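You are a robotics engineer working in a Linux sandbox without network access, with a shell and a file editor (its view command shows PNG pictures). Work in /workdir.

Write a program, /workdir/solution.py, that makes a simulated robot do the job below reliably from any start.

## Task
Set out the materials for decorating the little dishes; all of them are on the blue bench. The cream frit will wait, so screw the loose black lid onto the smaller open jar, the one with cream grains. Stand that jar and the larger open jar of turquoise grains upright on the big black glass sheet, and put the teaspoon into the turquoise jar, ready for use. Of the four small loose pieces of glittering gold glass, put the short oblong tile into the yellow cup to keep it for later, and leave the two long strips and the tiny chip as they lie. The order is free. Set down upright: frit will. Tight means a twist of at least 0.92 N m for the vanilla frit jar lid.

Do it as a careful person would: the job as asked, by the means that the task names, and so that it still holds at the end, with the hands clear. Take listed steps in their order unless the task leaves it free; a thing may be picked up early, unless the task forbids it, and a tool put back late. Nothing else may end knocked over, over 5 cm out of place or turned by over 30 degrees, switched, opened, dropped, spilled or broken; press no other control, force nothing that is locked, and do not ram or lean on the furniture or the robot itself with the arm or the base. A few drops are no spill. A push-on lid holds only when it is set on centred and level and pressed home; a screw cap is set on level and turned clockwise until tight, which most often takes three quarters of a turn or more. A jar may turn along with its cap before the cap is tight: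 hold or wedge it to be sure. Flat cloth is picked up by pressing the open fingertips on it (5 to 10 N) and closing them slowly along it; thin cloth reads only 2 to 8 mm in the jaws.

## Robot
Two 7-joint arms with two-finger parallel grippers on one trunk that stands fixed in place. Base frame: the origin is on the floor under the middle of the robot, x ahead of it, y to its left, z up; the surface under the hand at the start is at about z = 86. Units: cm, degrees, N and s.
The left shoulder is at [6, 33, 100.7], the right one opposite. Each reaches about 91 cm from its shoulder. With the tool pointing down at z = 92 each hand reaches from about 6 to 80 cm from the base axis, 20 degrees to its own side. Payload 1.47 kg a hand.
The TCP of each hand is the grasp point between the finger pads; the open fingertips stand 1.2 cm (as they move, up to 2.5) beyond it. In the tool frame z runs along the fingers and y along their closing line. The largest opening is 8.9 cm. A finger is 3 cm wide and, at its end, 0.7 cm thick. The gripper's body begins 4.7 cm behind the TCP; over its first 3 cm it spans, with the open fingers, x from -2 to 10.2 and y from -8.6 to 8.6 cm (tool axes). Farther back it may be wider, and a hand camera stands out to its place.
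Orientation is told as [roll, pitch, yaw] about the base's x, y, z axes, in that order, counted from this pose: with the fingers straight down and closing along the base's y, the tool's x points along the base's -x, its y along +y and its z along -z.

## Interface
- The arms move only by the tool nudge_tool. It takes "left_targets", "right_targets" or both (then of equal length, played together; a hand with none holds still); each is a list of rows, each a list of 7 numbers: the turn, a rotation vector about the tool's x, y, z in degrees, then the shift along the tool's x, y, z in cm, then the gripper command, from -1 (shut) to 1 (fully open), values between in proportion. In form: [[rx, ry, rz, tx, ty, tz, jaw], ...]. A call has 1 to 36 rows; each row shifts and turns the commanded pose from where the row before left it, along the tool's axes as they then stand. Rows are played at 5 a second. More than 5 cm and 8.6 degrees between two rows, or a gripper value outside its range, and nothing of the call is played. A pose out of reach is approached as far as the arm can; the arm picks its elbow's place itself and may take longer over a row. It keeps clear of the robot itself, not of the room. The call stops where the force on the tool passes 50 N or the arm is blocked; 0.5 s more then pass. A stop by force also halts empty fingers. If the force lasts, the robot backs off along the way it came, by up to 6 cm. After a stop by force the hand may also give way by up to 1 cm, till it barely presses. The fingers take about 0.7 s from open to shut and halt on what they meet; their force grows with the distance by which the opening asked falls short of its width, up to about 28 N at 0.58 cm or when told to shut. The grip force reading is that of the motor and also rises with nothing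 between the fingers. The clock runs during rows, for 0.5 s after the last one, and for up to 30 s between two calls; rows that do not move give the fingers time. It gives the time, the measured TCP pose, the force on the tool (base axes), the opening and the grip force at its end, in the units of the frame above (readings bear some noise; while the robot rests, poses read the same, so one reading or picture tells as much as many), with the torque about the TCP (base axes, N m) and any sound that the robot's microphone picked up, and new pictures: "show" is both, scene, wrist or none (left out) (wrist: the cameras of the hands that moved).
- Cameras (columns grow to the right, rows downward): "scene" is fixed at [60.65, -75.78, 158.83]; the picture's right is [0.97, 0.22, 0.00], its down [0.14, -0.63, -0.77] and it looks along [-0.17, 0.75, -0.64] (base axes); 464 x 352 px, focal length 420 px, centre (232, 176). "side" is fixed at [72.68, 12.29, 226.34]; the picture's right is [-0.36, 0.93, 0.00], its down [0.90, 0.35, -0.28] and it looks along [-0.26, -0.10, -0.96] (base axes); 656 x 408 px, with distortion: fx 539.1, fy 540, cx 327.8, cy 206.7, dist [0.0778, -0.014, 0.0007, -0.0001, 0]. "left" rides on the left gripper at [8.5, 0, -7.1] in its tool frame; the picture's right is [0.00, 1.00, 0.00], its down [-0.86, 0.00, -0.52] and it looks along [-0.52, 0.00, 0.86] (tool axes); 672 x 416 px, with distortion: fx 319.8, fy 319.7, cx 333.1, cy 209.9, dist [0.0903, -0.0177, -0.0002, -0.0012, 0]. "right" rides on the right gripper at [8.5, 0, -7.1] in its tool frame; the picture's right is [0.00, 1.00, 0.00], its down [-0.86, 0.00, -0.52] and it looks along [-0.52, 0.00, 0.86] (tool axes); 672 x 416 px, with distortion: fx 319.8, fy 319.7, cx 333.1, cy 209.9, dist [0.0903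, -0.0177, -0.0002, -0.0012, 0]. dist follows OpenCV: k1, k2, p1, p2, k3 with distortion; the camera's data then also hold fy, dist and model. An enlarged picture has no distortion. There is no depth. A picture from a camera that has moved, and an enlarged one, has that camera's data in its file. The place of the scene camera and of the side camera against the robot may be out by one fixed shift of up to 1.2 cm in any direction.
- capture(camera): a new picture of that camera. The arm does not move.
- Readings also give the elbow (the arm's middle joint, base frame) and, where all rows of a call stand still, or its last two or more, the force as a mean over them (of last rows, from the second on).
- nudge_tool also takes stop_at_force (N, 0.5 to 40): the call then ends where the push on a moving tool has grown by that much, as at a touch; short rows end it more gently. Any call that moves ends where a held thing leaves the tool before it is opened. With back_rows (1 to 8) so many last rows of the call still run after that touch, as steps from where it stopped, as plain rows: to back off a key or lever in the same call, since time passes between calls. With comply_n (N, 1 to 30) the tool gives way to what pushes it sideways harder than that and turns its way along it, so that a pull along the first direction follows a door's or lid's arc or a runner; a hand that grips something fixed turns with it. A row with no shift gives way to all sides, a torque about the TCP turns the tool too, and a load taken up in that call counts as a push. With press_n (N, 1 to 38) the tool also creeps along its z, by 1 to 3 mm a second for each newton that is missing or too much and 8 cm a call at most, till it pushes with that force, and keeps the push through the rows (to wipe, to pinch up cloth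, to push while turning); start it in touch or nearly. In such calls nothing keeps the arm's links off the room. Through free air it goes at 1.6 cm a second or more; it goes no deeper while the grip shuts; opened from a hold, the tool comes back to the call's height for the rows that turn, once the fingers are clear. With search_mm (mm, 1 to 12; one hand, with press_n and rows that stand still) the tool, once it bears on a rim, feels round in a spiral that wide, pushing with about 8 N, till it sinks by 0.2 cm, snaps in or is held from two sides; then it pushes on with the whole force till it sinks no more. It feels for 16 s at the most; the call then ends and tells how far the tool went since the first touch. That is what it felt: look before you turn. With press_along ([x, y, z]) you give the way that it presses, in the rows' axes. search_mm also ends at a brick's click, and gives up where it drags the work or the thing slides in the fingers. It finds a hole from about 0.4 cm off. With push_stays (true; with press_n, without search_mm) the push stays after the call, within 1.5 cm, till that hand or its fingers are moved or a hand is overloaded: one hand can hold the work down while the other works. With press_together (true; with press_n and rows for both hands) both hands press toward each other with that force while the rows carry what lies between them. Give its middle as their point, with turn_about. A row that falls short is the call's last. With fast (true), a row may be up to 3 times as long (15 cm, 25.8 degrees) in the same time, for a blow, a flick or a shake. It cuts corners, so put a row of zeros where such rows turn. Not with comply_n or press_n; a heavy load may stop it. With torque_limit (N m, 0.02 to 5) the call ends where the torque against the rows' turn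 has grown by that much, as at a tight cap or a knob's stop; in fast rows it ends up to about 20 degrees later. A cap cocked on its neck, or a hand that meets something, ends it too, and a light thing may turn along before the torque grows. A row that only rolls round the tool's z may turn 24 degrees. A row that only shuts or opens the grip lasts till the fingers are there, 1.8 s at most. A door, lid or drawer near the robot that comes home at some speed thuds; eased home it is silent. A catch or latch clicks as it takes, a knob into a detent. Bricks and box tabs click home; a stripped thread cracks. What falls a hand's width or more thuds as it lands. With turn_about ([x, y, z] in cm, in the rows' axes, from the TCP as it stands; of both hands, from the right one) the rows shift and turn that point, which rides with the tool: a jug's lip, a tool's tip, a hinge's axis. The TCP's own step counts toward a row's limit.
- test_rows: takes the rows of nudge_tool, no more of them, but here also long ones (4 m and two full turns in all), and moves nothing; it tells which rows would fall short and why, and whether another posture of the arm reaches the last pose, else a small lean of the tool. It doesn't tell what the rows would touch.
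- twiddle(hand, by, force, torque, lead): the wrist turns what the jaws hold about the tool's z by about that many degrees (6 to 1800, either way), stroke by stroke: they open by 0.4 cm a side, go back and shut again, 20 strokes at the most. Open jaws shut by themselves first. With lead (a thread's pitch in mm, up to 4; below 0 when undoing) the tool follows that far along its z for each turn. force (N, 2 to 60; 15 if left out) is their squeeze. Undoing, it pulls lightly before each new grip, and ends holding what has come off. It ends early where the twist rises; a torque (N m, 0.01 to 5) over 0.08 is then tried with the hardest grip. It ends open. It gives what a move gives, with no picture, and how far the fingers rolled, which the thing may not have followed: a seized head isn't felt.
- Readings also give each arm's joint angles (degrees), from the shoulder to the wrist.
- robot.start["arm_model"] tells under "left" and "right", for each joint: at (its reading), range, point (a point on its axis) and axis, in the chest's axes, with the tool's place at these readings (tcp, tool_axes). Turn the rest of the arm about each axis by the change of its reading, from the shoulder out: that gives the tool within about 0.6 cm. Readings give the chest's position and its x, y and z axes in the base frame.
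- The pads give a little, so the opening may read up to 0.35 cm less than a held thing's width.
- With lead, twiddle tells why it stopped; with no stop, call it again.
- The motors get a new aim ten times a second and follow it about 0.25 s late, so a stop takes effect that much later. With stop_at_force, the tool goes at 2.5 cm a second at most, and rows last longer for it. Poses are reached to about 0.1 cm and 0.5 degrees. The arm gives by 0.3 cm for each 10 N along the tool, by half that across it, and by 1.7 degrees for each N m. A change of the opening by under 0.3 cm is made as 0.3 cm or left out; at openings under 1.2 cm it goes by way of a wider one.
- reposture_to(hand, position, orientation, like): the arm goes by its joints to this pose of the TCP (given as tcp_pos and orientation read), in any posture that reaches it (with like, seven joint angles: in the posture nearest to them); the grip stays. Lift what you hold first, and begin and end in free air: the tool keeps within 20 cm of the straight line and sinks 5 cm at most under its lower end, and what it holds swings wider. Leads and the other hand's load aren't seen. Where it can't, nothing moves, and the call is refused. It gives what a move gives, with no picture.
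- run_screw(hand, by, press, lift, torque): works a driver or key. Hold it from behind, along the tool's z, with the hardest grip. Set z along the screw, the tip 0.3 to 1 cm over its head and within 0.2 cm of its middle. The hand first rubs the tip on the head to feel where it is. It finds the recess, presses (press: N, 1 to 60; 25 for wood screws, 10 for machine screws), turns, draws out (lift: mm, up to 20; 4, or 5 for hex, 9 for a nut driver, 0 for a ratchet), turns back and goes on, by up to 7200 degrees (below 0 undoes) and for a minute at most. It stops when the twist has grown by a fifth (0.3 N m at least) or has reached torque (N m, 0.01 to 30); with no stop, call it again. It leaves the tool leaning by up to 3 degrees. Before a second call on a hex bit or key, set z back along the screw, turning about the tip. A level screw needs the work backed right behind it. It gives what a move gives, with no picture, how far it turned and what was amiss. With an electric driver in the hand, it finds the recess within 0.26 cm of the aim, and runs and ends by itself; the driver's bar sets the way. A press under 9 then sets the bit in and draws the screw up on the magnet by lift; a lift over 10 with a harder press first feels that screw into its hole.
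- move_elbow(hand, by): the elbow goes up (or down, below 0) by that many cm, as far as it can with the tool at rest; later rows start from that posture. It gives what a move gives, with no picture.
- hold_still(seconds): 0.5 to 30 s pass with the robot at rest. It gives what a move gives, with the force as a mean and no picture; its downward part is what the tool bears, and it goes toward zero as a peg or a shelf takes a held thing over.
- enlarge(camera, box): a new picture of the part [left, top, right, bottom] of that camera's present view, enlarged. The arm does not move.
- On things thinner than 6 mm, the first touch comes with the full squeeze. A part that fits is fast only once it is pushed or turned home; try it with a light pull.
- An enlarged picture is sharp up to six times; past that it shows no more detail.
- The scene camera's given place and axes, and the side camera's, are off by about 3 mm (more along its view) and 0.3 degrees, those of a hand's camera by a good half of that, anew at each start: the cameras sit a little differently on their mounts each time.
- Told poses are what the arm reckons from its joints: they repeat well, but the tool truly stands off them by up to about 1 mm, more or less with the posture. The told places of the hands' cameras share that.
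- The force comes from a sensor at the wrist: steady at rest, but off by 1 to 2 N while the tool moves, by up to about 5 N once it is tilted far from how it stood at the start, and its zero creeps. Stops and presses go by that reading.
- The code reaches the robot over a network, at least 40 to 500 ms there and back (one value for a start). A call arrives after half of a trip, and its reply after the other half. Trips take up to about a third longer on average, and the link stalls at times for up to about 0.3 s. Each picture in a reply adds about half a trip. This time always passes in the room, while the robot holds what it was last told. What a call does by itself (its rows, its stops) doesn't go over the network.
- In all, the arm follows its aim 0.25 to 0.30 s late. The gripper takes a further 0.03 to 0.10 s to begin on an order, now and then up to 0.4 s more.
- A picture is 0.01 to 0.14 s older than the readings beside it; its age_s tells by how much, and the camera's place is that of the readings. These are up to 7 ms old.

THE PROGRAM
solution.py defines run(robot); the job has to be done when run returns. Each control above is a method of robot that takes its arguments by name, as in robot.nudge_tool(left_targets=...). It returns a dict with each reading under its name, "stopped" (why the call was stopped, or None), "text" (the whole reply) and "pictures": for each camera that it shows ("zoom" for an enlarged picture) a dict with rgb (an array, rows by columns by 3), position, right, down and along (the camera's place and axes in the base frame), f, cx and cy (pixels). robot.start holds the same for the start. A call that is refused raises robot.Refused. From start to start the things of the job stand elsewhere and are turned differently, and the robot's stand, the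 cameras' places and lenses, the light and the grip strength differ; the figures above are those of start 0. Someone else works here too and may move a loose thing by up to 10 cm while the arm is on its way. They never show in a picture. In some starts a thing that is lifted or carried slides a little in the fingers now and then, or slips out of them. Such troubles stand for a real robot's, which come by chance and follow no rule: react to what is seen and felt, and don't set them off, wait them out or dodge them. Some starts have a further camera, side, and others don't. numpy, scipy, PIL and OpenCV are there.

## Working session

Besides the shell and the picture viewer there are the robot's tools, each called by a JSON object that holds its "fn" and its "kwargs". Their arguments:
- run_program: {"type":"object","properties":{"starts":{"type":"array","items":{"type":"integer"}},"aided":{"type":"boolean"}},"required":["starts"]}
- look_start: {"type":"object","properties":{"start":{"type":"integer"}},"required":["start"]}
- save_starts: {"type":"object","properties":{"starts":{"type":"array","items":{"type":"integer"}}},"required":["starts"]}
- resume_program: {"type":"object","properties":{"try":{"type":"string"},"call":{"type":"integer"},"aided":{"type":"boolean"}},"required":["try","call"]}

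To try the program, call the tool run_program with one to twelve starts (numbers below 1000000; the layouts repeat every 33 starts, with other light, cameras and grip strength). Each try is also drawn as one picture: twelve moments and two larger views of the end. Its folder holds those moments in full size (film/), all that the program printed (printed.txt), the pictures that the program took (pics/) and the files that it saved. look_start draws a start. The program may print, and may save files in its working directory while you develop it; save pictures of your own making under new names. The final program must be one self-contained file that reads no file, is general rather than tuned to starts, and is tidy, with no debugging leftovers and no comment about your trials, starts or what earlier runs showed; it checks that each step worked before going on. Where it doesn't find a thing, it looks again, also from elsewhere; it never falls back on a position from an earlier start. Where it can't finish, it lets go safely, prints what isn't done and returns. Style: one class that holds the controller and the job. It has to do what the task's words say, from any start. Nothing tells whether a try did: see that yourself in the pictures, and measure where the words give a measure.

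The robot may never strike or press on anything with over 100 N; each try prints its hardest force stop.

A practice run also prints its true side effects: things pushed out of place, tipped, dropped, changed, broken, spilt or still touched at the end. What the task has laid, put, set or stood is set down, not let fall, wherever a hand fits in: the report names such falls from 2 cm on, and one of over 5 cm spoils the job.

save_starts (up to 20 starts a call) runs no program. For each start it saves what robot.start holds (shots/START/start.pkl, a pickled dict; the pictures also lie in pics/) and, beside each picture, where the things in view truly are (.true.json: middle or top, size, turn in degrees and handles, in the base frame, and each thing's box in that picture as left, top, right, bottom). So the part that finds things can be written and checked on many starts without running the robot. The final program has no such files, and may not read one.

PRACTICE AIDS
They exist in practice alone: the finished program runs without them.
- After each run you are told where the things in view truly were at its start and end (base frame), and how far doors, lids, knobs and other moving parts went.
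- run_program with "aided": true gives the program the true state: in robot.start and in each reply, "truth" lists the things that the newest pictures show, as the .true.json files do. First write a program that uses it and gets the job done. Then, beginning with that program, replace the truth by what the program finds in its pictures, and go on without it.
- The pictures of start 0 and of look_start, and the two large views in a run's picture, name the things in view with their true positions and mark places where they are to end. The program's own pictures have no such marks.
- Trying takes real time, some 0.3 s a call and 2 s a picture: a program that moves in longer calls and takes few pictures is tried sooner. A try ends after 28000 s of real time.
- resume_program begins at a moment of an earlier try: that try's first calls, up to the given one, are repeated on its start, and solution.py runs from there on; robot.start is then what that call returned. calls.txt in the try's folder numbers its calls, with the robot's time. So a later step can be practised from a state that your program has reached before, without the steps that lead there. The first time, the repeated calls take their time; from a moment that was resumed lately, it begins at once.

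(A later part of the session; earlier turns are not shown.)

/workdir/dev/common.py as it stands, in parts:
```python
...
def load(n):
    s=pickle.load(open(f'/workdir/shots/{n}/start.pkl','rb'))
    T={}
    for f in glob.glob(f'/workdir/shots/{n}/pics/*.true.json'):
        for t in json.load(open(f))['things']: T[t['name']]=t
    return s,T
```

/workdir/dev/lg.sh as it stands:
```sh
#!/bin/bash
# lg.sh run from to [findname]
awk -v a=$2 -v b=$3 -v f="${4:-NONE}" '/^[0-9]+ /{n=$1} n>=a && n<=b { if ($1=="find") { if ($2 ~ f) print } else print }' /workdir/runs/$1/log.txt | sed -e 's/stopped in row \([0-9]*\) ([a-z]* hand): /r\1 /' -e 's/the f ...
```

{"fn": "run_program", "kwargs": {"starts": [122,123,114,124,125,126,127,128,129,130,131,132]}}

```text
start 122: the program ran to its end; ended at 351 s after 145 calls; force stops 0; side effects: none; picture: runs/028_start122/film.png
truly, at the start (base frame, cm): dichroic glass tile middle [66.3, 8.7, 86.4], turned -123.0 degrees; frit cup middle [28.6, 28.5, 88.8], turned 151.0 degrees; vanilla frit jar middle [46.1, -1.8, 90.5], turned -152.0 degrees; big black glass sheet middle [66.4, -5.7, 86.1], turned -90.0 degrees; turquoise frit jar middle [42.9, -22.4, 91.5], turned -111.0 degrees; teaspoon middle [40.9, -49.7, 86.7], turned 16.0 degrees; vanilla frit jar lid middle [41.0, 9.0, 86.8], turned -90.0 degrees
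truly, at the end (base frame, cm): dichroic glass tile middle [28.9, 28.4, 86.5], turned -121.0 degrees; frit cup middle [28.7, 28.4, 88.8], turned 151.0 degrees; vanilla frit jar middle [59.5, 0.0, 90.8], turned 95.0 degrees; big black glass sheet middle [66.4, -5.7, 86.1], turned -90.0 degrees; turquoise frit jar middle [59.0, -19.3, 91.8], turned -111.0 degrees; teaspoon middle [59.3, -20.7, 94.4], turned 96.0 degrees; vanilla frit jar lid middle [59.5, 0.0, 94.9], turned -97.0 degrees; wide dichroic glass strip middle [63.5, 7.9, 86.4], turned 129.0 degrees; small dichroic glass chip middle [66.3, 6.7, 86.4], turned 166.0 degrees; thin dichroic glass strip middle [67.5, 6.5, 86.4], turned 45.0 degrees; big white glass sheet middle [77.6, -17.9, 86.4], turned -90.0 degrees; long clear glass sheet middle [85.9, 15.7, 86.4], turned 53.0 degrees; narrow glue brush middle [92.5, -4.9, 86.4], turned -92.0 degrees; black glass square middle [58.5, -62.5, 86.1], turned -89.0 degrees; fused white glass blank middle [57.2, -75.5, 86.3], turned -92.0 degrees; clear glass square middle [58.5, -50.5, 86.1], turned -93.0 degrees
The job is done.

start 123: the program ran to its end; ended at 362 s after 151 calls; force stops 0; side effects: none; picture: runs/028_start123/film.png
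truly, at the start (base frame, cm): dichroic glass tile middle [71.3, 13.7, 86.4], turned -123.0 degrees; frit cup middle [52.9, 37.4, 88.8], turned 172.0 degrees; vanilla frit jar middle [43.5, -1.8, 90.5], turned 133.0 degrees; big black glass sheet middle [71.4, -0.7, 86.1], turned -90.0 degrees; turquoise frit jar middle [40.8, -18.8, 91.5], turned 101.0 degrees; teaspoon middle [42.7, -37.0, 86.7], turned 16.0 degrees; vanilla frit jar lid middle [46.0, 14.0, 86.8], turned -90.0 degrees
truly, at the end (base frame, cm): dichroic glass tile middle [52.7, 37.3, 86.5], turned -122.0 degrees; frit cup middle [52.6, 37.0, 88.8], turned 172.0 degrees; vanilla frit jar middle [64.3, 4.9, 90.8], turned 14.0 degrees; big black glass sheet middle [71.4, -0.7, 86.1], turned -90.0 degrees; turquoise frit jar middle [64.5, -14.2, 91.8], turned 100.0 degrees; teaspoon middle [64.0, -11.8, 95.7], turned -77.0 degrees; vanilla frit jar lid middle [64.3, 4.9, 94.9], turned -105.0 degrees; wide dichroic glass strip middle [68.5, 12.9, 86.4], turned 129.0 degrees; small dichroic glass chip middle [71.3, 11.7, 86.4], turned 166.0 degrees; thin dichroic glass strip middle [72.5, 11.5, 86.4], turned 45.0 degrees; big white glass sheet middle [82.6, -12.9, 86.4], turned -90.0 degrees; long clear glass sheet middle [90.9, 20.7, 86.4], turned 53.0 degrees; narrow glue brush middle [97.5, 0.1, 86.4], turned -92.0 degrees; fused white glass blank middle [62.2, -70.5, 86.3], turned -92.0 degrees; black glass square middle [63.5, -57.5, 86.1], turned -89.0 degrees; wide wash brush middle [101.5, 12.1, 86.4], turned -88.0 degrees
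The job is done.

start 114: the program ran to its end; ended at 355 s after 147 calls; force stops 0; side effects: none; picture: runs/028_start114/film.png
truly, at the start (base frame, cm): dichroic glass tile middle [66.3, 13.7, 86.4], turned -123.0 degrees; frit cup middle [31.5, 37.9, 88.8], turned 52.0 degrees; vanilla frit jar middle [29.7, 5.2, 90.5], turned 79.0 degrees; big black glass sheet middle [66.4, -0.7, 86.1], turned -90.0 degrees; turquoise frit jar middle [44.2, -4.1, 91.5], turned -160.0 degrees; teaspoon middle [36.2, -48.8, 86.7], turned -68.0 degrees; vanilla frit jar lid middle [41.0, 14.0, 86.8], turned -90.0 degrees; white glass square middle [58.5, -33.5, 86.1], turned -88.0 degrees; wide dichroic glass strip middle [63.5, 12.9, 86.4], turned 129.0 degrees
truly, at the end (base frame, cm): dichroic glass tile middle [31.0, 37.7, 86.5], turned -114.0 degrees; frit cup middle [31.5, 38.0, 88.8], turned 53.0 degrees; vanilla frit jar middle [59.3, 5.2, 90.8], turned -23.0 degrees; big black glass sheet middle [66.4, -0.7, 86.1], turned -90.0 degrees; turquoise frit jar middle [58.7, -14.5, 91.8], turned -160.0 degrees; teaspoon middle [58.2, -12.8, 94.8], turned -69.0 degrees; vanilla frit jar lid middle [59.3, 5.2, 94.9], turned -90.0 degrees; wide dichroic glass strip middle [63.5, 12.9, 86.4], turned 129.0 degrees; small dichroic glass chip middle [66.3, 11.7, 86.4], turned 166.0 degrees; thin dichroic glass strip middle [67.5, 11.5, 86.4], turned 45.0 degrees; big white glass sheet middle [77.6, -12.9, 86.4], turned -90.0 degrees; long clear glass sheet middle [85.9, 20.7, 86.4], turned 53.0 degrees; narrow glue brush middle [92.5, 0.1, 86.4], turned -92.0 degrees; fused white glass blank middle [57.2, -70.5, 86.3], turned -92.0 degrees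; black glass square middle [58.5, -57.5, 86.1], turned -89.0 degrees; wide wash brush middle [96.5, 12.1, 86.4], turned -88.0 degrees
truly, parts that move: kiln power switch turns from -13 (shut) to 13 (open) degrees: -13 at the start, -13 to -13 on the way, -13 at the end
The job is done.

start 124: the program ran to its end; ended at 396 s after 166 calls; force stops 0; side effects: none; picture: runs/028_start124/film.png
truly, at the start (base frame, cm): dichroic glass tile middle [66.3, 18.7, 86.4], turned -123.0 degrees; frit cup middle [44.2, 48.4, 88.8], turned 61.0 degrees; vanilla frit jar middle [38.1, 3.0, 90.5], turned -157.0 degrees; big black glass sheet middle [66.4, 4.3, 86.1], turned -90.0 degrees; turquoise frit jar middle [34.8, -15.5, 91.5], turned -21.0 degrees; teaspoon middle [43.8, -30.6, 86.7], turned 119.0 degrees; vanilla frit jar lid middle [41.0, 19.0, 86.8], turned -90.0 degrees; white glass square middle [58.5, -28.5, 86.1], turned -88.0 degrees; wide dichroic glass strip middle [63.5, 17.9, 86.4], turned 129.0 degrees; small dichroic glass chip middle [66.3, 16.7, 86.4], turned 166.0 degrees
truly, at the end (base frame, cm): dichroic glass tile middle [44.2, 48.7, 86.5], turned -124.0 degrees; frit cup middle [44.6, 49.2, 88.8], turned 61.0 degrees; vanilla frit jar middle [59.3, 9.9, 90.8], turned 120.0 degrees; big black glass sheet middle [66.4, 4.3, 86.1], turned -90.0 degrees; turquoise frit jar middle [58.9, -9.9, 91.8], turned -21.0 degrees; teaspoon middle [60.3, -11.2, 95.2], turned 131.0 degrees; vanilla frit jar lid middle [59.3, 9.9, 94.9], turned -73.0 degrees; wide dichroic glass strip middle [63.5, 17.9, 86.4], turned 129.0 degrees; small dichroic glass chip middle [66.3, 16.7, 86.4], turned 166.0 degrees; thin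 dichroic glass strip middle [67.5, 16.5, 86.4], turned 45.0 degrees; big white glass sheet middle [77.6, -7.9, 86.4], turned -90.0 degrees; long clear glass sheet middle [85.9, 25.7, 86.4], turned 53.0 degrees; narrow glue brush middle [92.5, 5.1, 86.4], turned -92.0 degrees; fused white glass blank middle [57.2, -65.5, 86.3], turned -92.0 degrees; black glass square middle [58.5, -52.5, 86.1], turned -89.0 degrees; kiln door middle [70.1, -86.9, 114.5], turned to 0.0 degrees (shut 0.0, open 110.0)
truly, parts that move: kiln door turns from 0 (shut) to 110 (open) degrees: 0 at the start, 0 to 0 on the way, 0 at the end; kiln power switch turns from -13 (shut) to 13 (open) degrees: -13 at the start, -13 to -13 on the way, -13 at the end
Setback in put_spoon: the fingers missed the spoon
The job is done.

start 125: the program ran to its end; ended at 493 s after 194 calls; force stops 0; side effects: none; picture: runs/028_start125/film.png
truly, at the start (base frame, cm): dichroic glass tile middle [71.3, 13.7, 86.4], turned -123.0 degrees; frit cup middle [46.1, 36.5, 88.8], turned -117.0 degrees; vanilla frit jar middle [50.5, 0.6, 90.5], turned 44.0 degrees; big black glass sheet middle [71.4, -0.7, 86.1], turned -90.0 degrees; turquoise frit jar middle [37.3, -14.3, 91.5], turned -69.0 degrees; teaspoon middle [51.7, -50.9, 86.7], turned -73.0 degrees; vanilla frit jar lid middle [46.0, 14.0, 86.8], turned -90.0 degrees
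truly, at the end (base frame, cm): dichroic glass tile middle [46.1, 36.1, 86.5], turned -126.0 degrees; frit cup middle [46.2, 36.5, 88.8], turned -117.0 degrees; vanilla frit jar middle [64.2, 4.5, 90.8], turned -55.0 degrees; big black glass sheet middle [71.4, -0.7, 86.1], turned -90.0 degrees; turquoise frit jar middle [63.7, -15.0, 91.8], turned -69.0 degrees; teaspoon middle [63.2, -13.4, 94.6], turned -72.0 degrees; vanilla frit jar lid middle [64.2, 4.5, 94.9], turned -87.0 degrees; wide dichroic glass strip middle [68.5, 12.9, 86.4], turned 129.0 degrees; small dichroic glass chip middle [71.3, 11.7, 86.4], turned 167.0 degrees; thin dichroic glass strip middle [72.5, 11.5, 86.4], turned 45.0 degrees; big white glass sheet middle [82.6, -12.9, 86.4], turned -90.0 degrees; long clear glass sheet middle [90.9, 20.7, 86.4], turned 53.0 degrees; narrow glue brush middle [97.5, 0.1, 86.4], turned -92.0 degrees; fused white glass blank middle [62.2, -70.5, 86.3], turned -92.0 degrees; black glass square middle [63.5, -57.5, 86.1], turned -89.0 degrees; white glass square middle [63.5, -33.5, 86.1], turned -88.0 degrees
truly, parts that move: kitchen scale tare button slides from 0 (shut) to 2 (open) mm: -0 at the start, -0 to -0 on the way, -0 at the end
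Setback in stand_turquoise: the turquoise jar slipped out of the fingers
Setback in put_spoon: the spoon slipped out of the fingers
Setback in put_spoon: the fingers missed the spoon
The job is done.

start 126: the program ran to its end; ended at 403 s after 150 calls; force stops 0; side effects: none; picture: runs/028_start126/film.png
truly, at the start (base frame, cm): dichroic glass tile middle [66.3, 13.7, 86.4], turned -123.0 degrees; frit cup middle [30.4, 16.3, 88.8], turned 150.0 degrees; vanilla frit jar middle [34.8, 3.9, 90.5], turned -101.0 degrees; big black glass sheet middle [66.4, -0.7, 86.1], turned -90.0 degrees; turquoise frit jar middle [42.1, -15.5, 91.5], turned -130.0 degrees; teaspoon middle [38.3, -35.1, 86.7], turned 115.0 degrees; vanilla frit jar lid middle [41.0, 14.0, 86.8], turned -90.0 degrees; wide dichroic glass strip middle [63.5, 12.9, 86.4], turned 129.0 degrees
truly, at the end (base frame, cm): dichroic glass tile middle [30.1, 16.3, 86.5], turned -120.0 degrees; frit cup middle [30.4, 16.4, 88.8], turned 150.0 degrees; vanilla frit jar middle [59.4, 5.1, 90.8], turned -176.0 degrees; big black glass sheet middle [66.4, -0.7, 86.1], turned -90.0 degrees; turquoise frit jar middle [58.7, -14.3, 91.8], turned -130.0 degrees; teaspoon middle [59.1, -15.9, 94.4], turned 99.0 degrees; vanilla frit jar lid middle [59.4, 5.1, 94.9], turned 10.0 degrees; wide dichroic glass strip middle [63.5, 12.9, 86.4], turned 129.0 degrees; small dichroic glass chip middle [66.3, 11.7, 86.4], turned 166.0 degrees; thin dichroic glass strip middle [67.5, 11.5, 86.4], turned 45.0 degrees; big white glass sheet middle [77.6, -12.9, 86.4], turned -90.0 degrees; long clear glass sheet middle [85.9, 20.7, 86.4], turned 52.0 degrees; narrow glue brush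 middle [92.5, 0.1, 86.4], turned -92.0 degrees; fused white glass blank middle [57.2, -70.5, 86.3], turned -92.0 degrees; black glass square middle [58.5, -57.5, 86.1], turned -89.0 degrees; wide wash brush middle [96.5, 12.1, 86.4], turned -88.0 degrees
The job is done.

start 127: the program ran to its end; ended at 477 s after 183 calls; force stops 0; side effects: none; picture: runs/028_start127/film.png
truly, at the start (base frame, cm): dichroic glass tile middle [66.3, 13.7, 86.4], turned -123.0 degrees; frit cup middle [47.9, 3.0, 88.8], turned -25.0 degrees; vanilla frit jar middle [28.8, 11.8, 90.5], turned -57.0 degrees; big black glass sheet middle [66.4, -0.7, 86.1], turned -90.0 degrees; turquoise frit jar middle [47.3, -19.7, 91.5], turned 83.0 degrees; teaspoon middle [34.1, -16.8, 86.7], turned -59.0 degrees; vanilla frit jar lid middle [41.0, 14.0, 86.8], turned -90.0 degrees
truly, at the end (base frame, cm): dichroic glass tile middle [47.6, 2.8, 86.5], turned -125.0 degrees; frit cup middle [47.9, 3.1, 88.8], turned -25.0 degrees; vanilla frit jar middle [61.1, 2.4, 90.8], turned -132.0 degrees; big black glass sheet middle [66.4, -0.7, 86.1], turned -90.0 degrees; turquoise frit jar middle [58.6, -12.4, 91.8], turned 83.0 degrees; teaspoon middle [57.8, -10.5, 95.2], turned -71.0 degrees; vanilla frit jar lid middle [61.1, 2.4, 94.9], turned -20.0 degrees; small dichroic glass chip middle [66.3, 11.7, 86.4], turned 167.0 degrees; wide dichroic glass strip middle [63.5, 12.9, 86.4], turned 129.0 degrees; thin dichroic glass strip middle [67.5, 11.5, 86.4], turned 45.0 degrees; big white glass sheet middle [77.6, -12.9, 86.4], turned -90.0 degrees; long clear glass sheet middle [85.9, 20.7, 86.4], turned 53.0 degrees; narrow glue brush middle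 [92.5, 0.1, 86.4], turned -92.0 degrees; fused white glass blank middle [57.2, -70.5, 86.3], turned -92.0 degrees; black glass square middle [58.5, -57.5, 86.1], turned -89.0 degrees; white glass square middle [58.5, -33.5, 86.1], turned -88.0 degrees
Setback in start_lid: the lid slid in the fingers
Setback in stand_cream: the closed jar slipped out of the fingers
The job is done.

start 128: the program ran to its end; ended at 391 s after 158 calls; force stops 0; side effects: none; picture: runs/028_start128/film.png
truly, at the start (base frame, cm): dichroic glass tile middle [66.3, 18.7, 86.4], turned -123.0 degrees; frit cup middle [40.7, 52.7, 88.8], turned 36.0 degrees; vanilla frit jar middle [45.3, 1.6, 90.5], turned 129.0 degrees; big black glass sheet middle [66.4, 4.3, 86.1], turned -90.0 degrees; turquoise frit jar middle [47.4, -13.2, 91.5], turned -18.0 degrees; teaspoon middle [37.4, -19.0, 86.7], turned -92.0 degrees; vanilla frit jar lid middle [41.0, 19.0, 86.8], turned -90.0 degrees
truly, at the end (base frame, cm): dichroic glass tile middle [40.5, 52.2, 86.5], turned -117.0 degrees; frit cup middle [40.7, 52.7, 88.8], turned 36.0 degrees; vanilla frit jar middle [59.2, 11.6, 90.8], turned 55.0 degrees; big black glass sheet middle [66.4, 4.3, 86.1], turned -90.0 degrees; turquoise frit jar middle [59.1, -3.5, 91.8], turned -18.0 degrees; teaspoon middle [59.5, -1.7, 94.9], turned -106.0 degrees; vanilla frit jar lid middle [59.2, 11.6, 94.9], turned -58.0 degrees; wide dichroic glass strip middle [63.5, 17.9, 86.4], turned 129.0 degrees; thin dichroic glass strip middle [67.5, 16.5, 86.4], turned 45.0 degrees; big white glass sheet middle [77.6, -7.9, 86.4], turned -90.0 degrees; long clear glass sheet middle [85.9, 25.7, 86.4], turned 53.0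 degrees; fused white glass blank middle [57.2, -65.5, 86.3], turned -92.0 degrees; narrow glue brush middle [92.5, 5.1, 86.4], turned -92.0 degrees; black glass square middle [58.5, -52.5, 86.1], turned -89.0 degrees; kiln door middle [70.1, -86.9, 114.5], turned to 0.0 degrees (shut 0.0, open 110.0); kiln power switch middle [67.3, -73.5, 92.6], turned to -13.0 degrees (shut -13.0, open 13.0)
truly, parts that move: kiln door turns from 0 (shut) to 110 (open) degrees: 0 at the start, 0 to 0 on the way, 0 at the end; kiln power switch turns from -13 (shut) to 13 (open) degrees: -13 at the start, -13 to -13 on the way, -13 at the end
The job is done.

start 129: the program ran to its end; ended at 541 s after 222 calls; force stops 0; side effects: none; picture: runs/028_start129/film.png
truly, at the start (base frame, cm): dichroic glass tile middle [66.3, 13.7, 86.4], turned -123.0 degrees; frit cup middle [36.2, 33.6, 88.8], turned 29.0 degrees; vanilla frit jar middle [32.5, -17.0, 90.5], turned -75.0 degrees; big black glass sheet middle [66.4, -0.7, 86.1], turned -90.0 degrees; turquoise frit jar middle [44.7, -18.8, 91.5], turned 95.0 degrees; teaspoon middle [34.0, -36.1, 86.7], turned -13.0 degrees; vanilla frit jar lid middle [41.0, 14.0, 86.8], turned -90.0 degrees
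truly, at the end (base frame, cm): dichroic glass tile middle [36.0, 33.5, 86.5], turned 94.0 degrees; frit cup middle [36.1, 33.2, 88.8], turned 28.0 degrees; vanilla frit jar middle [59.4, 4.6, 90.8], turned 164.0 degrees; big black glass sheet middle [66.4, -0.7, 86.1], turned -90.0 degrees; turquoise frit jar middle [58.9, -13.6, 91.8], turned 95.0 degrees; teaspoon middle [34.0, -36.1, 86.7], turned -13.0 degrees; white glass square middle [58.5, -33.5, 86.1], turned -88.0 degrees; clear glass square middle [58.5, -45.5, 86.1], turned -93.0 degrees; black glass square middle [58.5, -57.5, 86.1], turned -89.0 degrees; clear glass strip middle [65.0, 59.5, 86.9], turned -87.0 degrees
truly, parts that move: kiln power switch turns from -13 (shut) to 13 (open) degrees: -13 at the start, -13 to -13 on the way, -13 at the end
Setback in put_spoon: the fingers did not get down to the spoon
Setback in put_spoon: the fingers did not get down to the spoon
Setback in put_spoon: the fingers did not get down to the spoon
Setback in put_spoon: the fingers did not get down to the spoon
Setback in put_spoon: the fingers did not get down to the spoon
Setback in put_spoon: the fingers did not get down to the spoon
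Setback in put_spoon: the fingers did not get down to the spoon
Setback in put_spoon: the fingers did not get down to the spoon
Setback in put_spoon: the fingers did not get down to the spoon
Not done: the spoon is not in the turquoise jar.

start 130: the program ran to its end; ended at 430 s after 158 calls; force stops 0; side effects: none; picture: runs/028_start130/film.png
truly, at the start (base frame, cm): dichroic glass tile middle [71.3, 8.7, 86.4], turned -123.0 degrees; frit cup middle [37.1, 36.4, 88.8], turned 82.0 degrees; vanilla frit jar middle [34.9, -18.1, 90.5], turned -59.0 degrees; big black glass sheet middle [71.4, -5.7, 86.1], turned -90.0 degrees; turquoise frit jar middle [51.3, -22.1, 91.5], turned 46.0 degrees; teaspoon middle [39.4, -38.9, 86.7], turned -9.0 degrees; vanilla frit jar lid middle [46.0, 9.0, 86.8], turned -90.0 degrees
truly, at the end (base frame, cm): dichroic glass tile middle [36.4, 36.0, 86.5], turned -123.0 degrees; frit cup middle [36.8, 36.5, 88.8], turned 82.0 degrees; vanilla frit jar middle [64.5, 1.1, 90.8], turned 178.0 degrees; big black glass sheet middle [71.4, -5.7, 86.1], turned -90.0 degrees; turquoise frit jar middle [64.0, -15.1, 91.8], turned 47.0 degrees; teaspoon middle [63.6, -13.3, 95.1], turned -78.0 degrees; vanilla frit jar lid middle [64.5, 1.1, 94.9], turned -108.0 degrees; wide dichroic glass strip middle [68.5, 7.9, 86.4], turned 129.0 degrees; small dichroic glass chip middle [71.3, 6.7, 86.4], turned 166.0 degrees; thin dichroic glass strip middle [72.5, 6.5, 86.4], turned 45.0 degrees; big white glass sheet middle [82.6, -17.9, 86.4], turned -90.0 degrees; long clear glass sheet middle [90.9, 15.7, 86.4], turned 53.0 degrees; narrow glue brush middle [97.5, -4.9, 86.4], turned -92.0 degrees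; black glass square middle [63.5, -62.5, 86.1], turned -89.0 degrees; fused white glass blank middle [62.2, -75.5, 86.3], turned -92.0 degrees
The job is done.

start 131: the program ran to its end; ended at 340 s after 143 calls; force stops 0; side effects: none; picture: runs/028_start131/film.png
truly, at the start (base frame, cm): dichroic glass tile middle [66.3, 18.7, 86.4], turned -123.0 degrees; frit cup middle [37.9, 38.3, 88.8], turned -60.0 degrees; vanilla frit jar middle [47.2, 8.8, 90.5], turned 165.0 degrees; big black glass sheet middle [66.4, 4.3, 86.1], turned -90.0 degrees; turquoise frit jar middle [42.5, -6.5, 91.5], turned -167.0 degrees; teaspoon middle [30.3, -16.6, 86.7], turned 73.0 degrees; vanilla frit jar lid middle [41.0, 19.0, 86.8], turned -90.0 degrees; wide dichroic glass strip middle [63.5, 17.9, 86.4], turned 129.0 degrees
truly, at the end (base frame, cm): dichroic glass tile middle [37.9, 38.5, 86.5], turned -118.0 degrees; frit cup middle [37.8, 38.2, 88.8], turned -61.0 degrees; vanilla frit jar middle [58.9, 7.0, 90.8], turned 65.0 degrees; big black glass sheet middle [66.4, 4.3, 86.1], turned -90.0 degrees; turquoise frit jar middle [58.9, -9.2, 91.8], turned -167.0 degrees; teaspoon middle [59.4, -10.6, 94.5], turned 112.0 degrees; vanilla frit jar lid middle [58.9, 7.0, 94.9], turned -87.0 degrees; wide dichroic glass strip middle [63.5, 17.9, 86.4], turned 129.0 degrees; small dichroic glass chip middle [66.3, 16.6, 86.4], turned 166.0 degrees; thin dichroic glass strip middle [67.5, 16.5, 86.4], turned 44.0 degrees; big white glass sheet middle [77.6, -7.9, 86.4], turned -90.0 degrees; long clear glass sheet middle [85.9, 25.7, 86.4], turned 53.0 degrees; fused white glass blank middle [57.2, -65.5, 86.3], turned -92.0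 degrees; narrow glue brush middle [92.5, 5.1, 86.4], turned -92.0 degrees; white glass square middle [58.5, -28.5, 86.1], turned -88.0 degrees; black glass square middle [58.5, -52.5, 86.1], turned -89.0 degrees
The job is done.

start 132: the program ran to its end; ended at 367 s after 159 calls; force stops 0; side effects: none; picture: runs/028_start132/film.png
truly, at the start (base frame, cm): dichroic glass tile middle [66.3, 18.7, 86.4], turned -123.0 degrees; frit cup middle [28.3, 21.7, 88.8], turned 156.0 degrees; vanilla frit jar middle [30.4, 9.9, 90.5], turned 104.0 degrees; big black glass sheet middle [66.4, 4.3, 86.1], turned -90.0 degrees; turquoise frit jar middle [39.3, -4.9, 91.5], turned 11.0 degrees; teaspoon middle [31.6, -30.6, 86.7], turned 93.0 degrees; vanilla frit jar lid middle [41.0, 19.0, 86.8], turned -90.0 degrees
truly, at the end (base frame, cm): dichroic glass tile middle [28.2, 21.2, 86.5], turned -124.0 degrees; frit cup middle [28.4, 21.7, 88.8], turned 156.0 degrees; vanilla frit jar middle [59.4, 10.3, 90.8], turned 5.0 degrees; big black glass sheet middle [66.4, 4.3, 86.1], turned -90.0 degrees; turquoise frit jar middle [59.0, -9.3, 91.8], turned 11.0 degrees; teaspoon middle [59.7, -11.1, 95.1], turned 110.0 degrees; vanilla frit jar lid middle [59.4, 10.3, 94.9], turned -87.0 degrees; wide dichroic glass strip middle [63.5, 17.9, 86.4], turned 129.0 degrees; small dichroic glass chip middle [66.3, 16.7, 86.4], turned 166.0 degrees; thin dichroic glass strip middle [67.5, 16.5, 86.4], turned 45.0 degrees; big white glass sheet middle [77.6, -7.9, 86.4], turned -90.0 degrees; long clear glass sheet middle [85.9, 25.7, 86.4], turned 53.0 degrees; narrow glue brush middle [92.5, 5.1, 86.4], turned -92.0 degrees; fused white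 glass blank middle [57.2, -65.5, 86.3], turned -92.0 degrees; black glass square middle [58.5, -52.5, 86.1], turned -89.0 degrees; kiln door middle [70.1, -86.9, 114.5], turned to 0.0 degrees (shut 0.0, open 110.0)
truly, parts that move: kiln door turns from 0 (shut) to 110 (open) degrees: 0 at the start, 0 to 0 on the way, 0 at the end; kiln power switch turns from -13 (shut) to 13 (open) degrees: -13 at the start, -13 to -13 on the way, -13 at the end
The job is done.
```

```bash
cd /workdir; W=190 dev/lg.sh 028_start129 42 62 'spoon' | grep -v None; grep -c "" runs/028_start129/log.txt; grep "land>touch_down r" runs/028_start129/log.txt | cut -c1-190; for s in 124 125; do echo == $s; n=$(grep -B6 "FREE HANDS" runs/028_start$s/log.txt | grep "take_spoon>pinch>grasp" | head -1 | cut -d' ' -f1); W=190 dev/lg.sh 028_start$s $((n-6)) $((n+9)) spoon | grep -v None; done
```

```text
42 117.3 stand_turquoise>carry>take_round r n8 p=[44.71,-18.76,97.33] o=[-0.2,-0.2,-10.1] F=[-0.2,-0.3,0.1] M=[0.05,-0.03,-0.01] w=8.4 g=0.1 q7=-146 
43 118.9 take_round>grasp>set_jaws r n2 p=[44.71,-18.81,97.37] o=[-0.1,-0.2,-10.2] F=[-0.7,-0.8,2.7] M=[0.05,-0.03,-0.01] w=6.36 g=28.0 q7=-146 
44 119.9 carry>take_round>grasp r n1 p=[44.71,-18.81,97.37] o=[-0.1,-0.2,-10.2] F=[-0.6,-0.9,2.7] M=[0.07,-0.01,-0.01] w=6.36 g=28.0 q7=-146 
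45 121.6 stand_turquoise>carry r n4 p=[44.74,-18.83,99.09] o=[-0.2,-0.2,-10.2] F=[-0.5,-0.3,-4.5] M=[0.05,-0.07,-0.01] w=6.36 g=27.9 q7=-145 
46 128.6 stand_turquoise>carry>fly r n27 p=[58.89,-13.57,99.06] o=[-0.2,-0.2,-10.1] F=[-0.2,-0.1,-4.2] M=[0.02,-0.03,-0.01] w=6.36 g=27.6 q7=-154 
47 132.1 stand_turquoise>carry>touch_down r n18 p=[58.92,-13.62,97.71] o=[-0.2,-0.2,-10.1] F=[0.3,-0.3,-2.6] M=[0.1,-0.02,0.0] w=6.36 g=27.8 q7=-154 STOP r13 touch
48 133.3 carry>release>set_jaws r n2 p=[58.88,-13.66,97.72] o=[0.3,0.0,-10.1] F=[-0.2,-0.2,0.0] M=[0.02,-0.02,0.0] w=8.16 g=0.0 q7=-154 
49 135.1 L>s>fly r n5 p=[58.93,-13.64,105.26] o=[0.2,0.2,-10.1] F=[0.0,-0.5,0.2] M=[0.06,0.0,-0.01] w=8.16 g=0.0 q7=-154 
50 stand_turquoise>L>s CAP 
51 136.8 take_turn>to_viewpoint>fly l n2 p=[36.0,61.95,119.96] o=[0.0,0.0,-45.0] F=[0.4,0.4,0.2] M=[-0.05,0.05,0.01] w=1.33 g=0.0 q7=92 
52 138.4 put_spoon>take_spoon>set_jaws r n2 p=[58.93,-13.64,105.23] o=[0.1,0.2,-10.1] F=[0.0,-0.6,0.2] M=[0.08,0.0,-0.01] w=2.76 g=0.1 q7=-154 
53 144.9 L>s>fly r n28 p=[33.98,-35.85,100.0] o=[-0.2,-0.4,167.4] F=[0.0,-0.5,-0.2] M=[0.06,-0.01,0.0] w=2.76 g=0.0 q7=16 
54 take_spoon>L>s CAP 
        find spoon {'place': [34.09, -36.02], 'heading': -13.3, 'score': 0.97}
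        find spoon {'place': [34.09, -36.02], 'heading': -13.3, 'score': 0.97}
55 149.1 take_spoon>pinch>land r n12 p=[30.79,-35.21,90.66] o=[-0.1,29.6,166.9] F=[0.0,-0.6,0.4] M=[0.08,0.01,0.05] w=2.76 g=0.1 q7=57 
56 150.7 take_spoon>pinch>land r n3 p=[30.78,-35.21,90.66] o=[0.0,29.5,166.8] F=[0.3,-0.7,0.4] M=[0.1,0.06,0.06] w=2.76 g=0.0 q7=57 
57 151.7 pinch>land>touch_down r n17 p=[30.78,-35.21,90.67] o=[0.0,29.5,166.8] F=[0.4,-0.7,0.4] M=[0.09,0.06,0.06] w=2.76 g=0.0 q7=57 
     | right hand out of reach, approached as far as the arm can: row 1 (row 1: joint 2, 4 at its end (1 is at the shoulder); short by 0.3 cm and 0.0 degrees)
58 153.0 pinch>land>touch_down r n0 p=[30.78,-35.21,90.66] o=[0.0,29.5,166.8] F=[0.2,-0.7,0.4] M=[0.09,0.05,0.05] w=2.76 g=0.1 q7=57 
FREE HANDS
59 155.6 freed>free_hands>withdraw r n9 p=[30.82,-35.18,107.06] o=[0.0,29.5,166.8] F=[0.3,-0.5,0.6] M=[0.07,0.07,0.03] w=2.76 g=0.0 q7=60 
60 157.5 L>s>fly r n5 p=[34.14,-36.07,100.01] o=[0.1,-0.2,166.4] F=[-0.1,-0.3,-0.1] M=[0.04,-0.02,0.0] w=2.76 g=0.0 q7=57 
61 take_spoon>L>s CAP 
        find spoon {'place': [34.14, -35.99], 'heading': -13.75, 'score': 0.97}
        find spoon {'place': [34.14, -35.99], 'heading': -13.75, 'score': 0.97}
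62 161.9 take_spoon>pinch>land r n12 p=[30.86,-35.1,90.64] o=[0.2,29.7,166.5] F=[0.0,-0.6,0.2] M=[0.09,0.0,0.04] w=2.76 g=0.1 q7=59 
347
57 151.7 pinch>land>touch_down r n17 p=[30.78,-35.21,90.67] o=[0.0,29.5,166.8] F=[0.4,-0.7,0.4] M=[0.09,0.06,0.06] w=2.76 g=0.0 q7=57 
58 153.0 pinch>land>touch_down r n0 p=[30.78,-35.21,90.66] o=[0.0,29.5,166.8] F=[0.2,-0.7,0.4] M=[0.09,0.05,0.05] w=2.76 g=0.1 q7=57 
64 164.7 pinch>land>touch_down r n17 p=[30.84,-35.12,90.55] o=[0.2,29.7,166.5] F=[0.0,-0.7,0.4] M=[0.1,0.01,0.05] w=2.76 g=0.1 q7=58 
65 166.0 pinch>land>touch_down r n0 p=[30.84,-35.12,90.55] o=[0.2,29.7,166.5] F=[0.0,-0.8,0.4] M=[0.1,0.01,0.06] w=2.76 g=0.1 q7=58 
71 177.7 pinch>land>touch_down r n17 p=[30.82,-35.23,90.53] o=[-0.1,29.7,166.0] F=[0.3,-0.4,0.6] M=[0.06,0.07,0.03] w=2.76 g=0.1 q7=58 
72 178.9 pinch>land>touch_down r n0 p=[30.82,-35.23,90.53] o=[-0.1,29.7,166.1] F=[0.4,-0.6,0.6] M=[0.08,0.07,0.03] w=2.76 g=0.1 q7=58 
184 471.6 pinch>land>touch_down r n17 p=[30.89,-35.31,90.6] o=[0.1,29.1,166.8] F=[-0.1,-0.8,0.7] M=[0.1,0.04,0.08] w=2.76 g=0.1 q7=58 
185 472.9 pinch>land>touch_down r n0 p=[30.89,-35.32,90.6] o=[0.1,29.2,166.8] F=[0.0,-0.8,0.9] M=[0.11,0.05,0.07] w=2.76 g=0.0 q7=58 
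192 485.9 pinch>land>touch_down r n17 p=[30.77,-35.16,90.73] o=[0.3,29.7,167.0] F=[0.0,-1.0,1.3] M=[0.15,0.1,0.09] w=2.76 g=0.1 q7=58 
193 487.1 pinch>land>touch_down r n0 p=[30.77,-35.16,90.73] o=[0.3,29.7,167.0] F=[0.0,-1.0,1.1] M=[0.13,0.08,0.09] w=2.76 g=0.1 q7=58 
199 498.5 pinch>land>touch_down r n17 p=[30.84,-35.25,90.7] o=[-0.1,29.6,166.4] F=[0.2,-0.8,1.1] M=[0.11,0.1,0.07] w=2.76 g=0.1 q7=58 
200 499.8 pinch>land>touch_down r n0 p=[30.84,-35.25,90.7] o=[-0.1,29.6,166.4] F=[0.1,-0.9,1.1] M=[0.12,0.08,0.08] w=2.76 g=0.1 q7=58 
206 511.1 pinch>land>touch_down r n17 p=[30.82,-35.14,90.67] o=[0.1,29.8,166.4] F=[-0.1,-1.3,1.2] M=[0.17,0.07,0.12] w=2.76 g=0.1 q7=58 
207 512.4 pinch>land>touch_down r n0 p=[30.82,-35.14,90.67] o=[0.1,29.8,166.4] F=[0.0,-1.2,1.1] M=[0.16,0.07,0.11] w=2.76 g=0.1 q7=58 
213 524.0 pinch>land>touch_down r n17 p=[30.79,-35.18,90.52] o=[0.0,29.5,166.3] F=[0.2,-1.0,1.4] M=[0.14,0.12,0.1] w=2.76 g=0.2 q7=58 
214 525.3 pinch>land>touch_down r n0 p=[30.79,-35.18,90.53] o=[0.0,29.5,166.3] F=[0.2,-1.0,1.2] M=[0.14,0.12,0.09] w=2.76 g=0.0 q7=58 
220 536.7 pinch>land>touch_down r n17 p=[30.82,-35.27,90.64] o=[0.6,29.8,167.0] F=[-0.1,-1.3,0.9] M=[0.17,0.06,0.12] w=2.76 g=0.0 q7=58 
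221 537.9 pinch>land>touch_down r n0 p=[30.82,-35.27,90.64] o=[0.6,29.8,167.0] F=[-0.1,-1.4,0.9] M=[0.18,0.05,0.13] w=2.76 g=0.0 q7=58 
== 124
49 125.7 L>s>fly r n12 p=[43.55,-30.74,100.08] o=[-0.2,0.0,-60.5] F=[0.4,-1.1,0.1] M=[0.17,0.07,0.01] w=2.85 g=0.0 q7=-103 
50 take_spoon>L>s CAP 
        find spoon {'place': [43.61, -30.52], 'heading': 119.33, 'score': 0.98}
        find spoon {'place': [43.61, -30.52], 'heading': 119.33, 'score': 0.98}
51 130.1 take_spoon>pinch>land r n12 p=[45.18,-33.61,90.55] o=[-0.3,30.0,-60.9] F=[-0.8,-0.7,-0.3] M=[0.08,-0.04,-0.1] w=2.85 g=0.2 q7=-150 
52 131.4 take_spoon>pinch>land r n3 p=[45.2,-33.61,90.58] o=[-0.2,30.0,-60.9] F=[-0.7,-0.7,-0.3] M=[0.07,-0.02,-0.08] w=2.85 g=0.1 q7=-150 
53 134.9 pinch>land>touch_down r n17 p=[45.28,-33.61,88.93] o=[-0.2,30.0,-60.9] F=[-0.5,-0.4,0.4] M=[0.02,-0.01,-0.06] w=2.85 g=0.0 q7=-152 STOP r14 touch
54 136.0 pinch>grasp>set_jaws r n2 p=[45.27,-33.61,88.92] o=[-0.3,30.0,-60.9] F=[-0.6,-0.5,-0.3] M=[0.05,-0.02,-0.07] w=0.0 g=22.8 q7=-152 
55 136.9 take_spoon>pinch>grasp r n1 p=[45.28,-33.61,88.93] o=[-0.2,30.0,-60.9] F=[-0.8,-0.6,-0.3] M=[0.06,-0.04,-0.08] w=0.0 g=22.7 q7=-152 
56 138.2 pinch>grasp>set_jaws r n2 p=[45.29,-33.59,88.94] o=[0.0,30.0,-60.7] F=[-0.9,-0.4,-0.2] M=[0.11,-0.01,-0.08] w=1.41 g=0.1 q7=-152 
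FREE HANDS
57 140.9 freed>free_hands>withdraw r n10 p=[45.21,-33.54,107.02] o=[0.1,30.0,-60.7] F=[-0.5,-0.3,-0.8] M=[0.05,0.01,-0.06] w=1.41 g=0.1 q7=-131 
58 142.0 take_turn>to_viewpoint>fly l n2 p=[35.97,62.01,119.95] o=[-0.2,0.0,-45.0] F=[-0.2,0.0,0.3] M=[-0.01,-0.03,0.01] w=1.28 g=0.0 q7=94 
59 145.5 surveys>to_viewpoint>fly r n14 p=[34.85,-12.01,127.0] o=[-0.1,-0.1,0.1] F=[0.5,-1.0,-0.3] M=[0.15,0.07,0.01] w=1.41 g=0.0 q7=-138 
60 put_spoon>surveys CAP 
        find spoon {'place': [35.98, -25.78], 'heading': 124.55, 'score': 0.93}
61 149.5 put_spoon>take_spoon>set_jaws r n2 p=[34.85,-12.02,127.0] o=[0.0,-0.1,0.0] F=[0.5,-1.1,-0.3] M=[0.17,0.08,0.0] w=2.82 g=0.0 q7=-138 
62 152.6 L>s>fly r n12 p=[35.92,-25.76,99.96] o=[0.2,0.2,-55.3] F=[0.2,-0.6,0.5] M=[0.09,0.02,0.01] w=2.82 g=0.1 q7=-92 
63 take_spoon>L>s CAP 
        find spoon {'place': [36.04, -25.48], 'heading': 124.47, 'score': 0.97}
        find spoon {'place': [36.04, -25.48], 'heading': 124.47, 'score': 0.97}
64 156.7 take_spoon>pinch>land r n12 p=[38.02,-28.4,90.53] o=[0.0,29.7,-55.5] F=[-0.9,-0.9,-0.9] M=[0.14,-0.03,-0.11] w=2.82 g=0.0 q7=-120 
== 125
63 162.2 L>s>fly r n36 p=[51.33,-51.19,99.77] o=[-0.1,-0.3,107.8] F=[0.1,-0.2,0.1] M=[0.02,0.0,0.0] w=2.83 g=0.0 q7=44 
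64 take_spoon>L>s CAP 
        find spoon {'place': [51.63, -51.17], 'heading': -71.71, 'score': 0.97}
        find spoon {'place': [51.63, -51.17], 'heading': -71.71, 'score': 0.97}
65 166.5 take_spoon>pinch>land r n12 p=[50.47,-47.84,90.25] o=[0.0,29.5,108.4] F=[-0.3,-0.1,0.0] M=[0.02,-0.04,0.03] w=2.83 g=0.0 q7=96 
66 168.0 take_spoon>pinch>land r n3 p=[50.48,-47.83,90.28] o=[0.0,29.5,108.3] F=[0.0,-0.4,-0.1] M=[0.04,0.0,0.01] w=2.83 g=0.0 q7=96 
67 171.2 pinch>land>touch_down r n17 p=[50.51,-47.82,88.92] o=[0.0,29.5,108.4] F=[0.2,0.2,0.2] M=[-0.01,0.02,-0.01] w=2.83 g=0.1 q7=96 STOP r12 touch
68 172.9 pinch>grasp>set_jaws r n2 p=[50.51,-47.82,88.94] o=[0.0,29.5,108.3] F=[-0.6,-0.2,0.2] M=[-0.02,-0.06,0.04] w=0.81 g=28.2 q7=96 
69 173.9 take_spoon>pinch>grasp r n1 p=[50.51,-47.81,88.94] o=[0.0,29.5,108.3] F=[0.1,-0.3,0.4] M=[0.01,0.02,0.0] w=0.81 g=28.3 q7=96 
70 175.6 put_spoon>take_spoon>pinch r n4 p=[50.51,-47.82,90.73] o=[-0.1,29.5,108.3] F=[-0.3,-0.3,-0.4] M=[0.01,-0.05,0.03] w=0.0 g=20.6 q7=96 STOP r4 the held thing left the tool; the comman
71 177.4 take_spoon>pinch>check_hold r n0 p=[50.5,-47.83,90.71] o=[0.0,29.5,108.3] F=[-0.2,-0.5,-0.6] M=[0.02,-0.04,0.02] w=0.0 g=20.5 q7=96 
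FREE HANDS
72 178.7 withdraw>release>set_jaws r n2 p=[50.5,-47.83,90.71] o=[0.0,29.5,108.3] F=[-0.2,-0.3,-0.8] M=[0.0,-0.05,0.02] w=1.2 g=0.0 q7=96 
73 181.3 freed>free_hands>withdraw r n9 p=[50.51,-47.76,107.02] o=[-0.1,29.5,108.3] F=[-0.1,-0.2,-0.6] M=[-0.02,-0.03,0.02] w=1.2 g=0.1 q7=86 
74 182.5 take_turn>to_viewpoint>fly l n2 p=[35.96,62.02,119.97] o=[0.1,-0.1,-45.1] F=[0.4,0.0,0.0] M=[0.0,0.06,-0.02] w=1.37 g=0.1 q7=97 
75 190.7 surveys>to_viewpoint>fly r n36 p=[35.84,-13.8,125.91] o=[-0.2,1.4,-12.9] F=[0.0,-0.2,-0.3] M=[0.03,0.0,0.0] w=1.2 g=0.0 q7=-100 
76 192.1 surveys>to_viewpoint>fly r n3 p=[35.04,-11.99,127.01] o=[-0.1,0.0,0.0] F=[-0.1,-0.6,-0.2] M=[0.08,-0.02,-0.01] w=1.2 g=0.1 q7=-110 
77 194.5 to_viewpoint>unwind>reposture r n0 p=[35.01,-12.01,127.02] o=[-0.2,-0.1,0.1] F=[0.1,-0.2,0.0] M=[0.02,0.01,0.01] w=1.2 g=0.0 q7=-138 
78 195.8 to_viewpoint>unwind>fly r n2 p=[34.99,-12.01,127.02] o=[0.2,0.2,0.1] F=[0.2,0.0,-0.2] M=[-0.01,0.04,0.01] w=1.2 g=0.1 q7=-138 
```

```bash
cd /workdir && cat dev/kin.py; python3 - <<'E'
import pickle
d=pickle.load(open('shots/0/start.pkl','rb'))
import pprint; pprint.pprint(d['arm_model']['right'],width=170)
E
```

```text
class Kin:
    def __init__(s,start,h):
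        m=start['arm_model'][h]; C=np.array(start['chest axes']).T; c=np.array(start['chest position'])
        s.at=np.array(m['at']); s.lo,s.hi=np.array(m['range']).T
        s.P=np.array(m['point'])@C.T+c; s.A=np.array(m['axis'])@C.T; s.A/=np.linalg.norm(s.A,axis=1)[:,None]
        s.tcp=C@np.array(m['tcp'])+c; s.R=Rot.from_matrix(C@np.array(m['tool_axes']).T).as_matrix()
    def fk(s,q):
        R=np.eye(3);t=np.zeros(3);P=[];A=[]
        Rs=Rot.from_rotvec(s.A*np.radians(np.array(q)-s.at)[:,None]).as_matrix()
        for i in range(7):
            P.append(R@s.P[i]+t);A.append(R@s.A[i])
            t=t+R@(s.P[i]-Rs[i]@s.P[i]); R=R@Rs[i]
        return R@s.tcp+t,R@s.R,np.array(P),np.array(A)
    def ik(s,p,R,q,n=60):
        q=np.array(q,float)
        for _ in range(n):
            t,Q,P,A=s.fk(q)
            e=np.r_[(p-t)/25,Rot.from_matrix(R@Q.T).as_rotvec()]
            if np.abs(e).max()<1e-3: return q
            J=np.r_[np.cross(A,t-P).T/25,A.T]
            dq=np.degrees(J.T@np.linalg.solve(J@J.T+1e-3*np.eye(6),e)); dq*=min(1,25/np.abs(dq).max())
            q=np.clip(q+dq,s.lo,s.hi)
        return None
def hold_R(head,tilt):
    "camera up, fingers toward head, dipping by tilt"
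    return tool(head+180,-(90-tilt))
{'at': [37.7, -8.87, 5.48, 71.0, 0.97, 117.85, -136.39],
 'axis': [[0.0, 0.0, 1.0],
          [-0.6115, 0.7912, 0.0],
          [-0.122, -0.0943, 0.9881],
          [-0.6834, 0.7299, -0.0147],
          [0.6409, 0.6094, 0.4668],
          [-0.6892, 0.7246, 0.0003],
          [-0.0005, 0.0, -1.0]],
 'point': [[6.0, -33.0, 0.0], [6.0, -33.0, 0.0], [2.43, -35.76, 28.95], [6.21, -32.21, 29.76], [25.45, -13.73, 52.6], [25.45, -13.73, 52.6], [30.95, -8.5, 42.89]],
 'range': [[-175.0, 175.0], [-116.0, 118.0], [-175.0, 175.0], [-3.0, 181.0], [-175.0, 175.0], [-95.0, 178.0], [-175.0, 175.0]],
 'slides': [False, False, False, False, False, False, False],
 'tcp': [30.94, -8.5, 27.91],
 'tool_axes': [[-1.0, 0.0007, 0.0005], [0.0007, 1.0, 0.0], [-0.0005, 0.0, -1.0]]}
```

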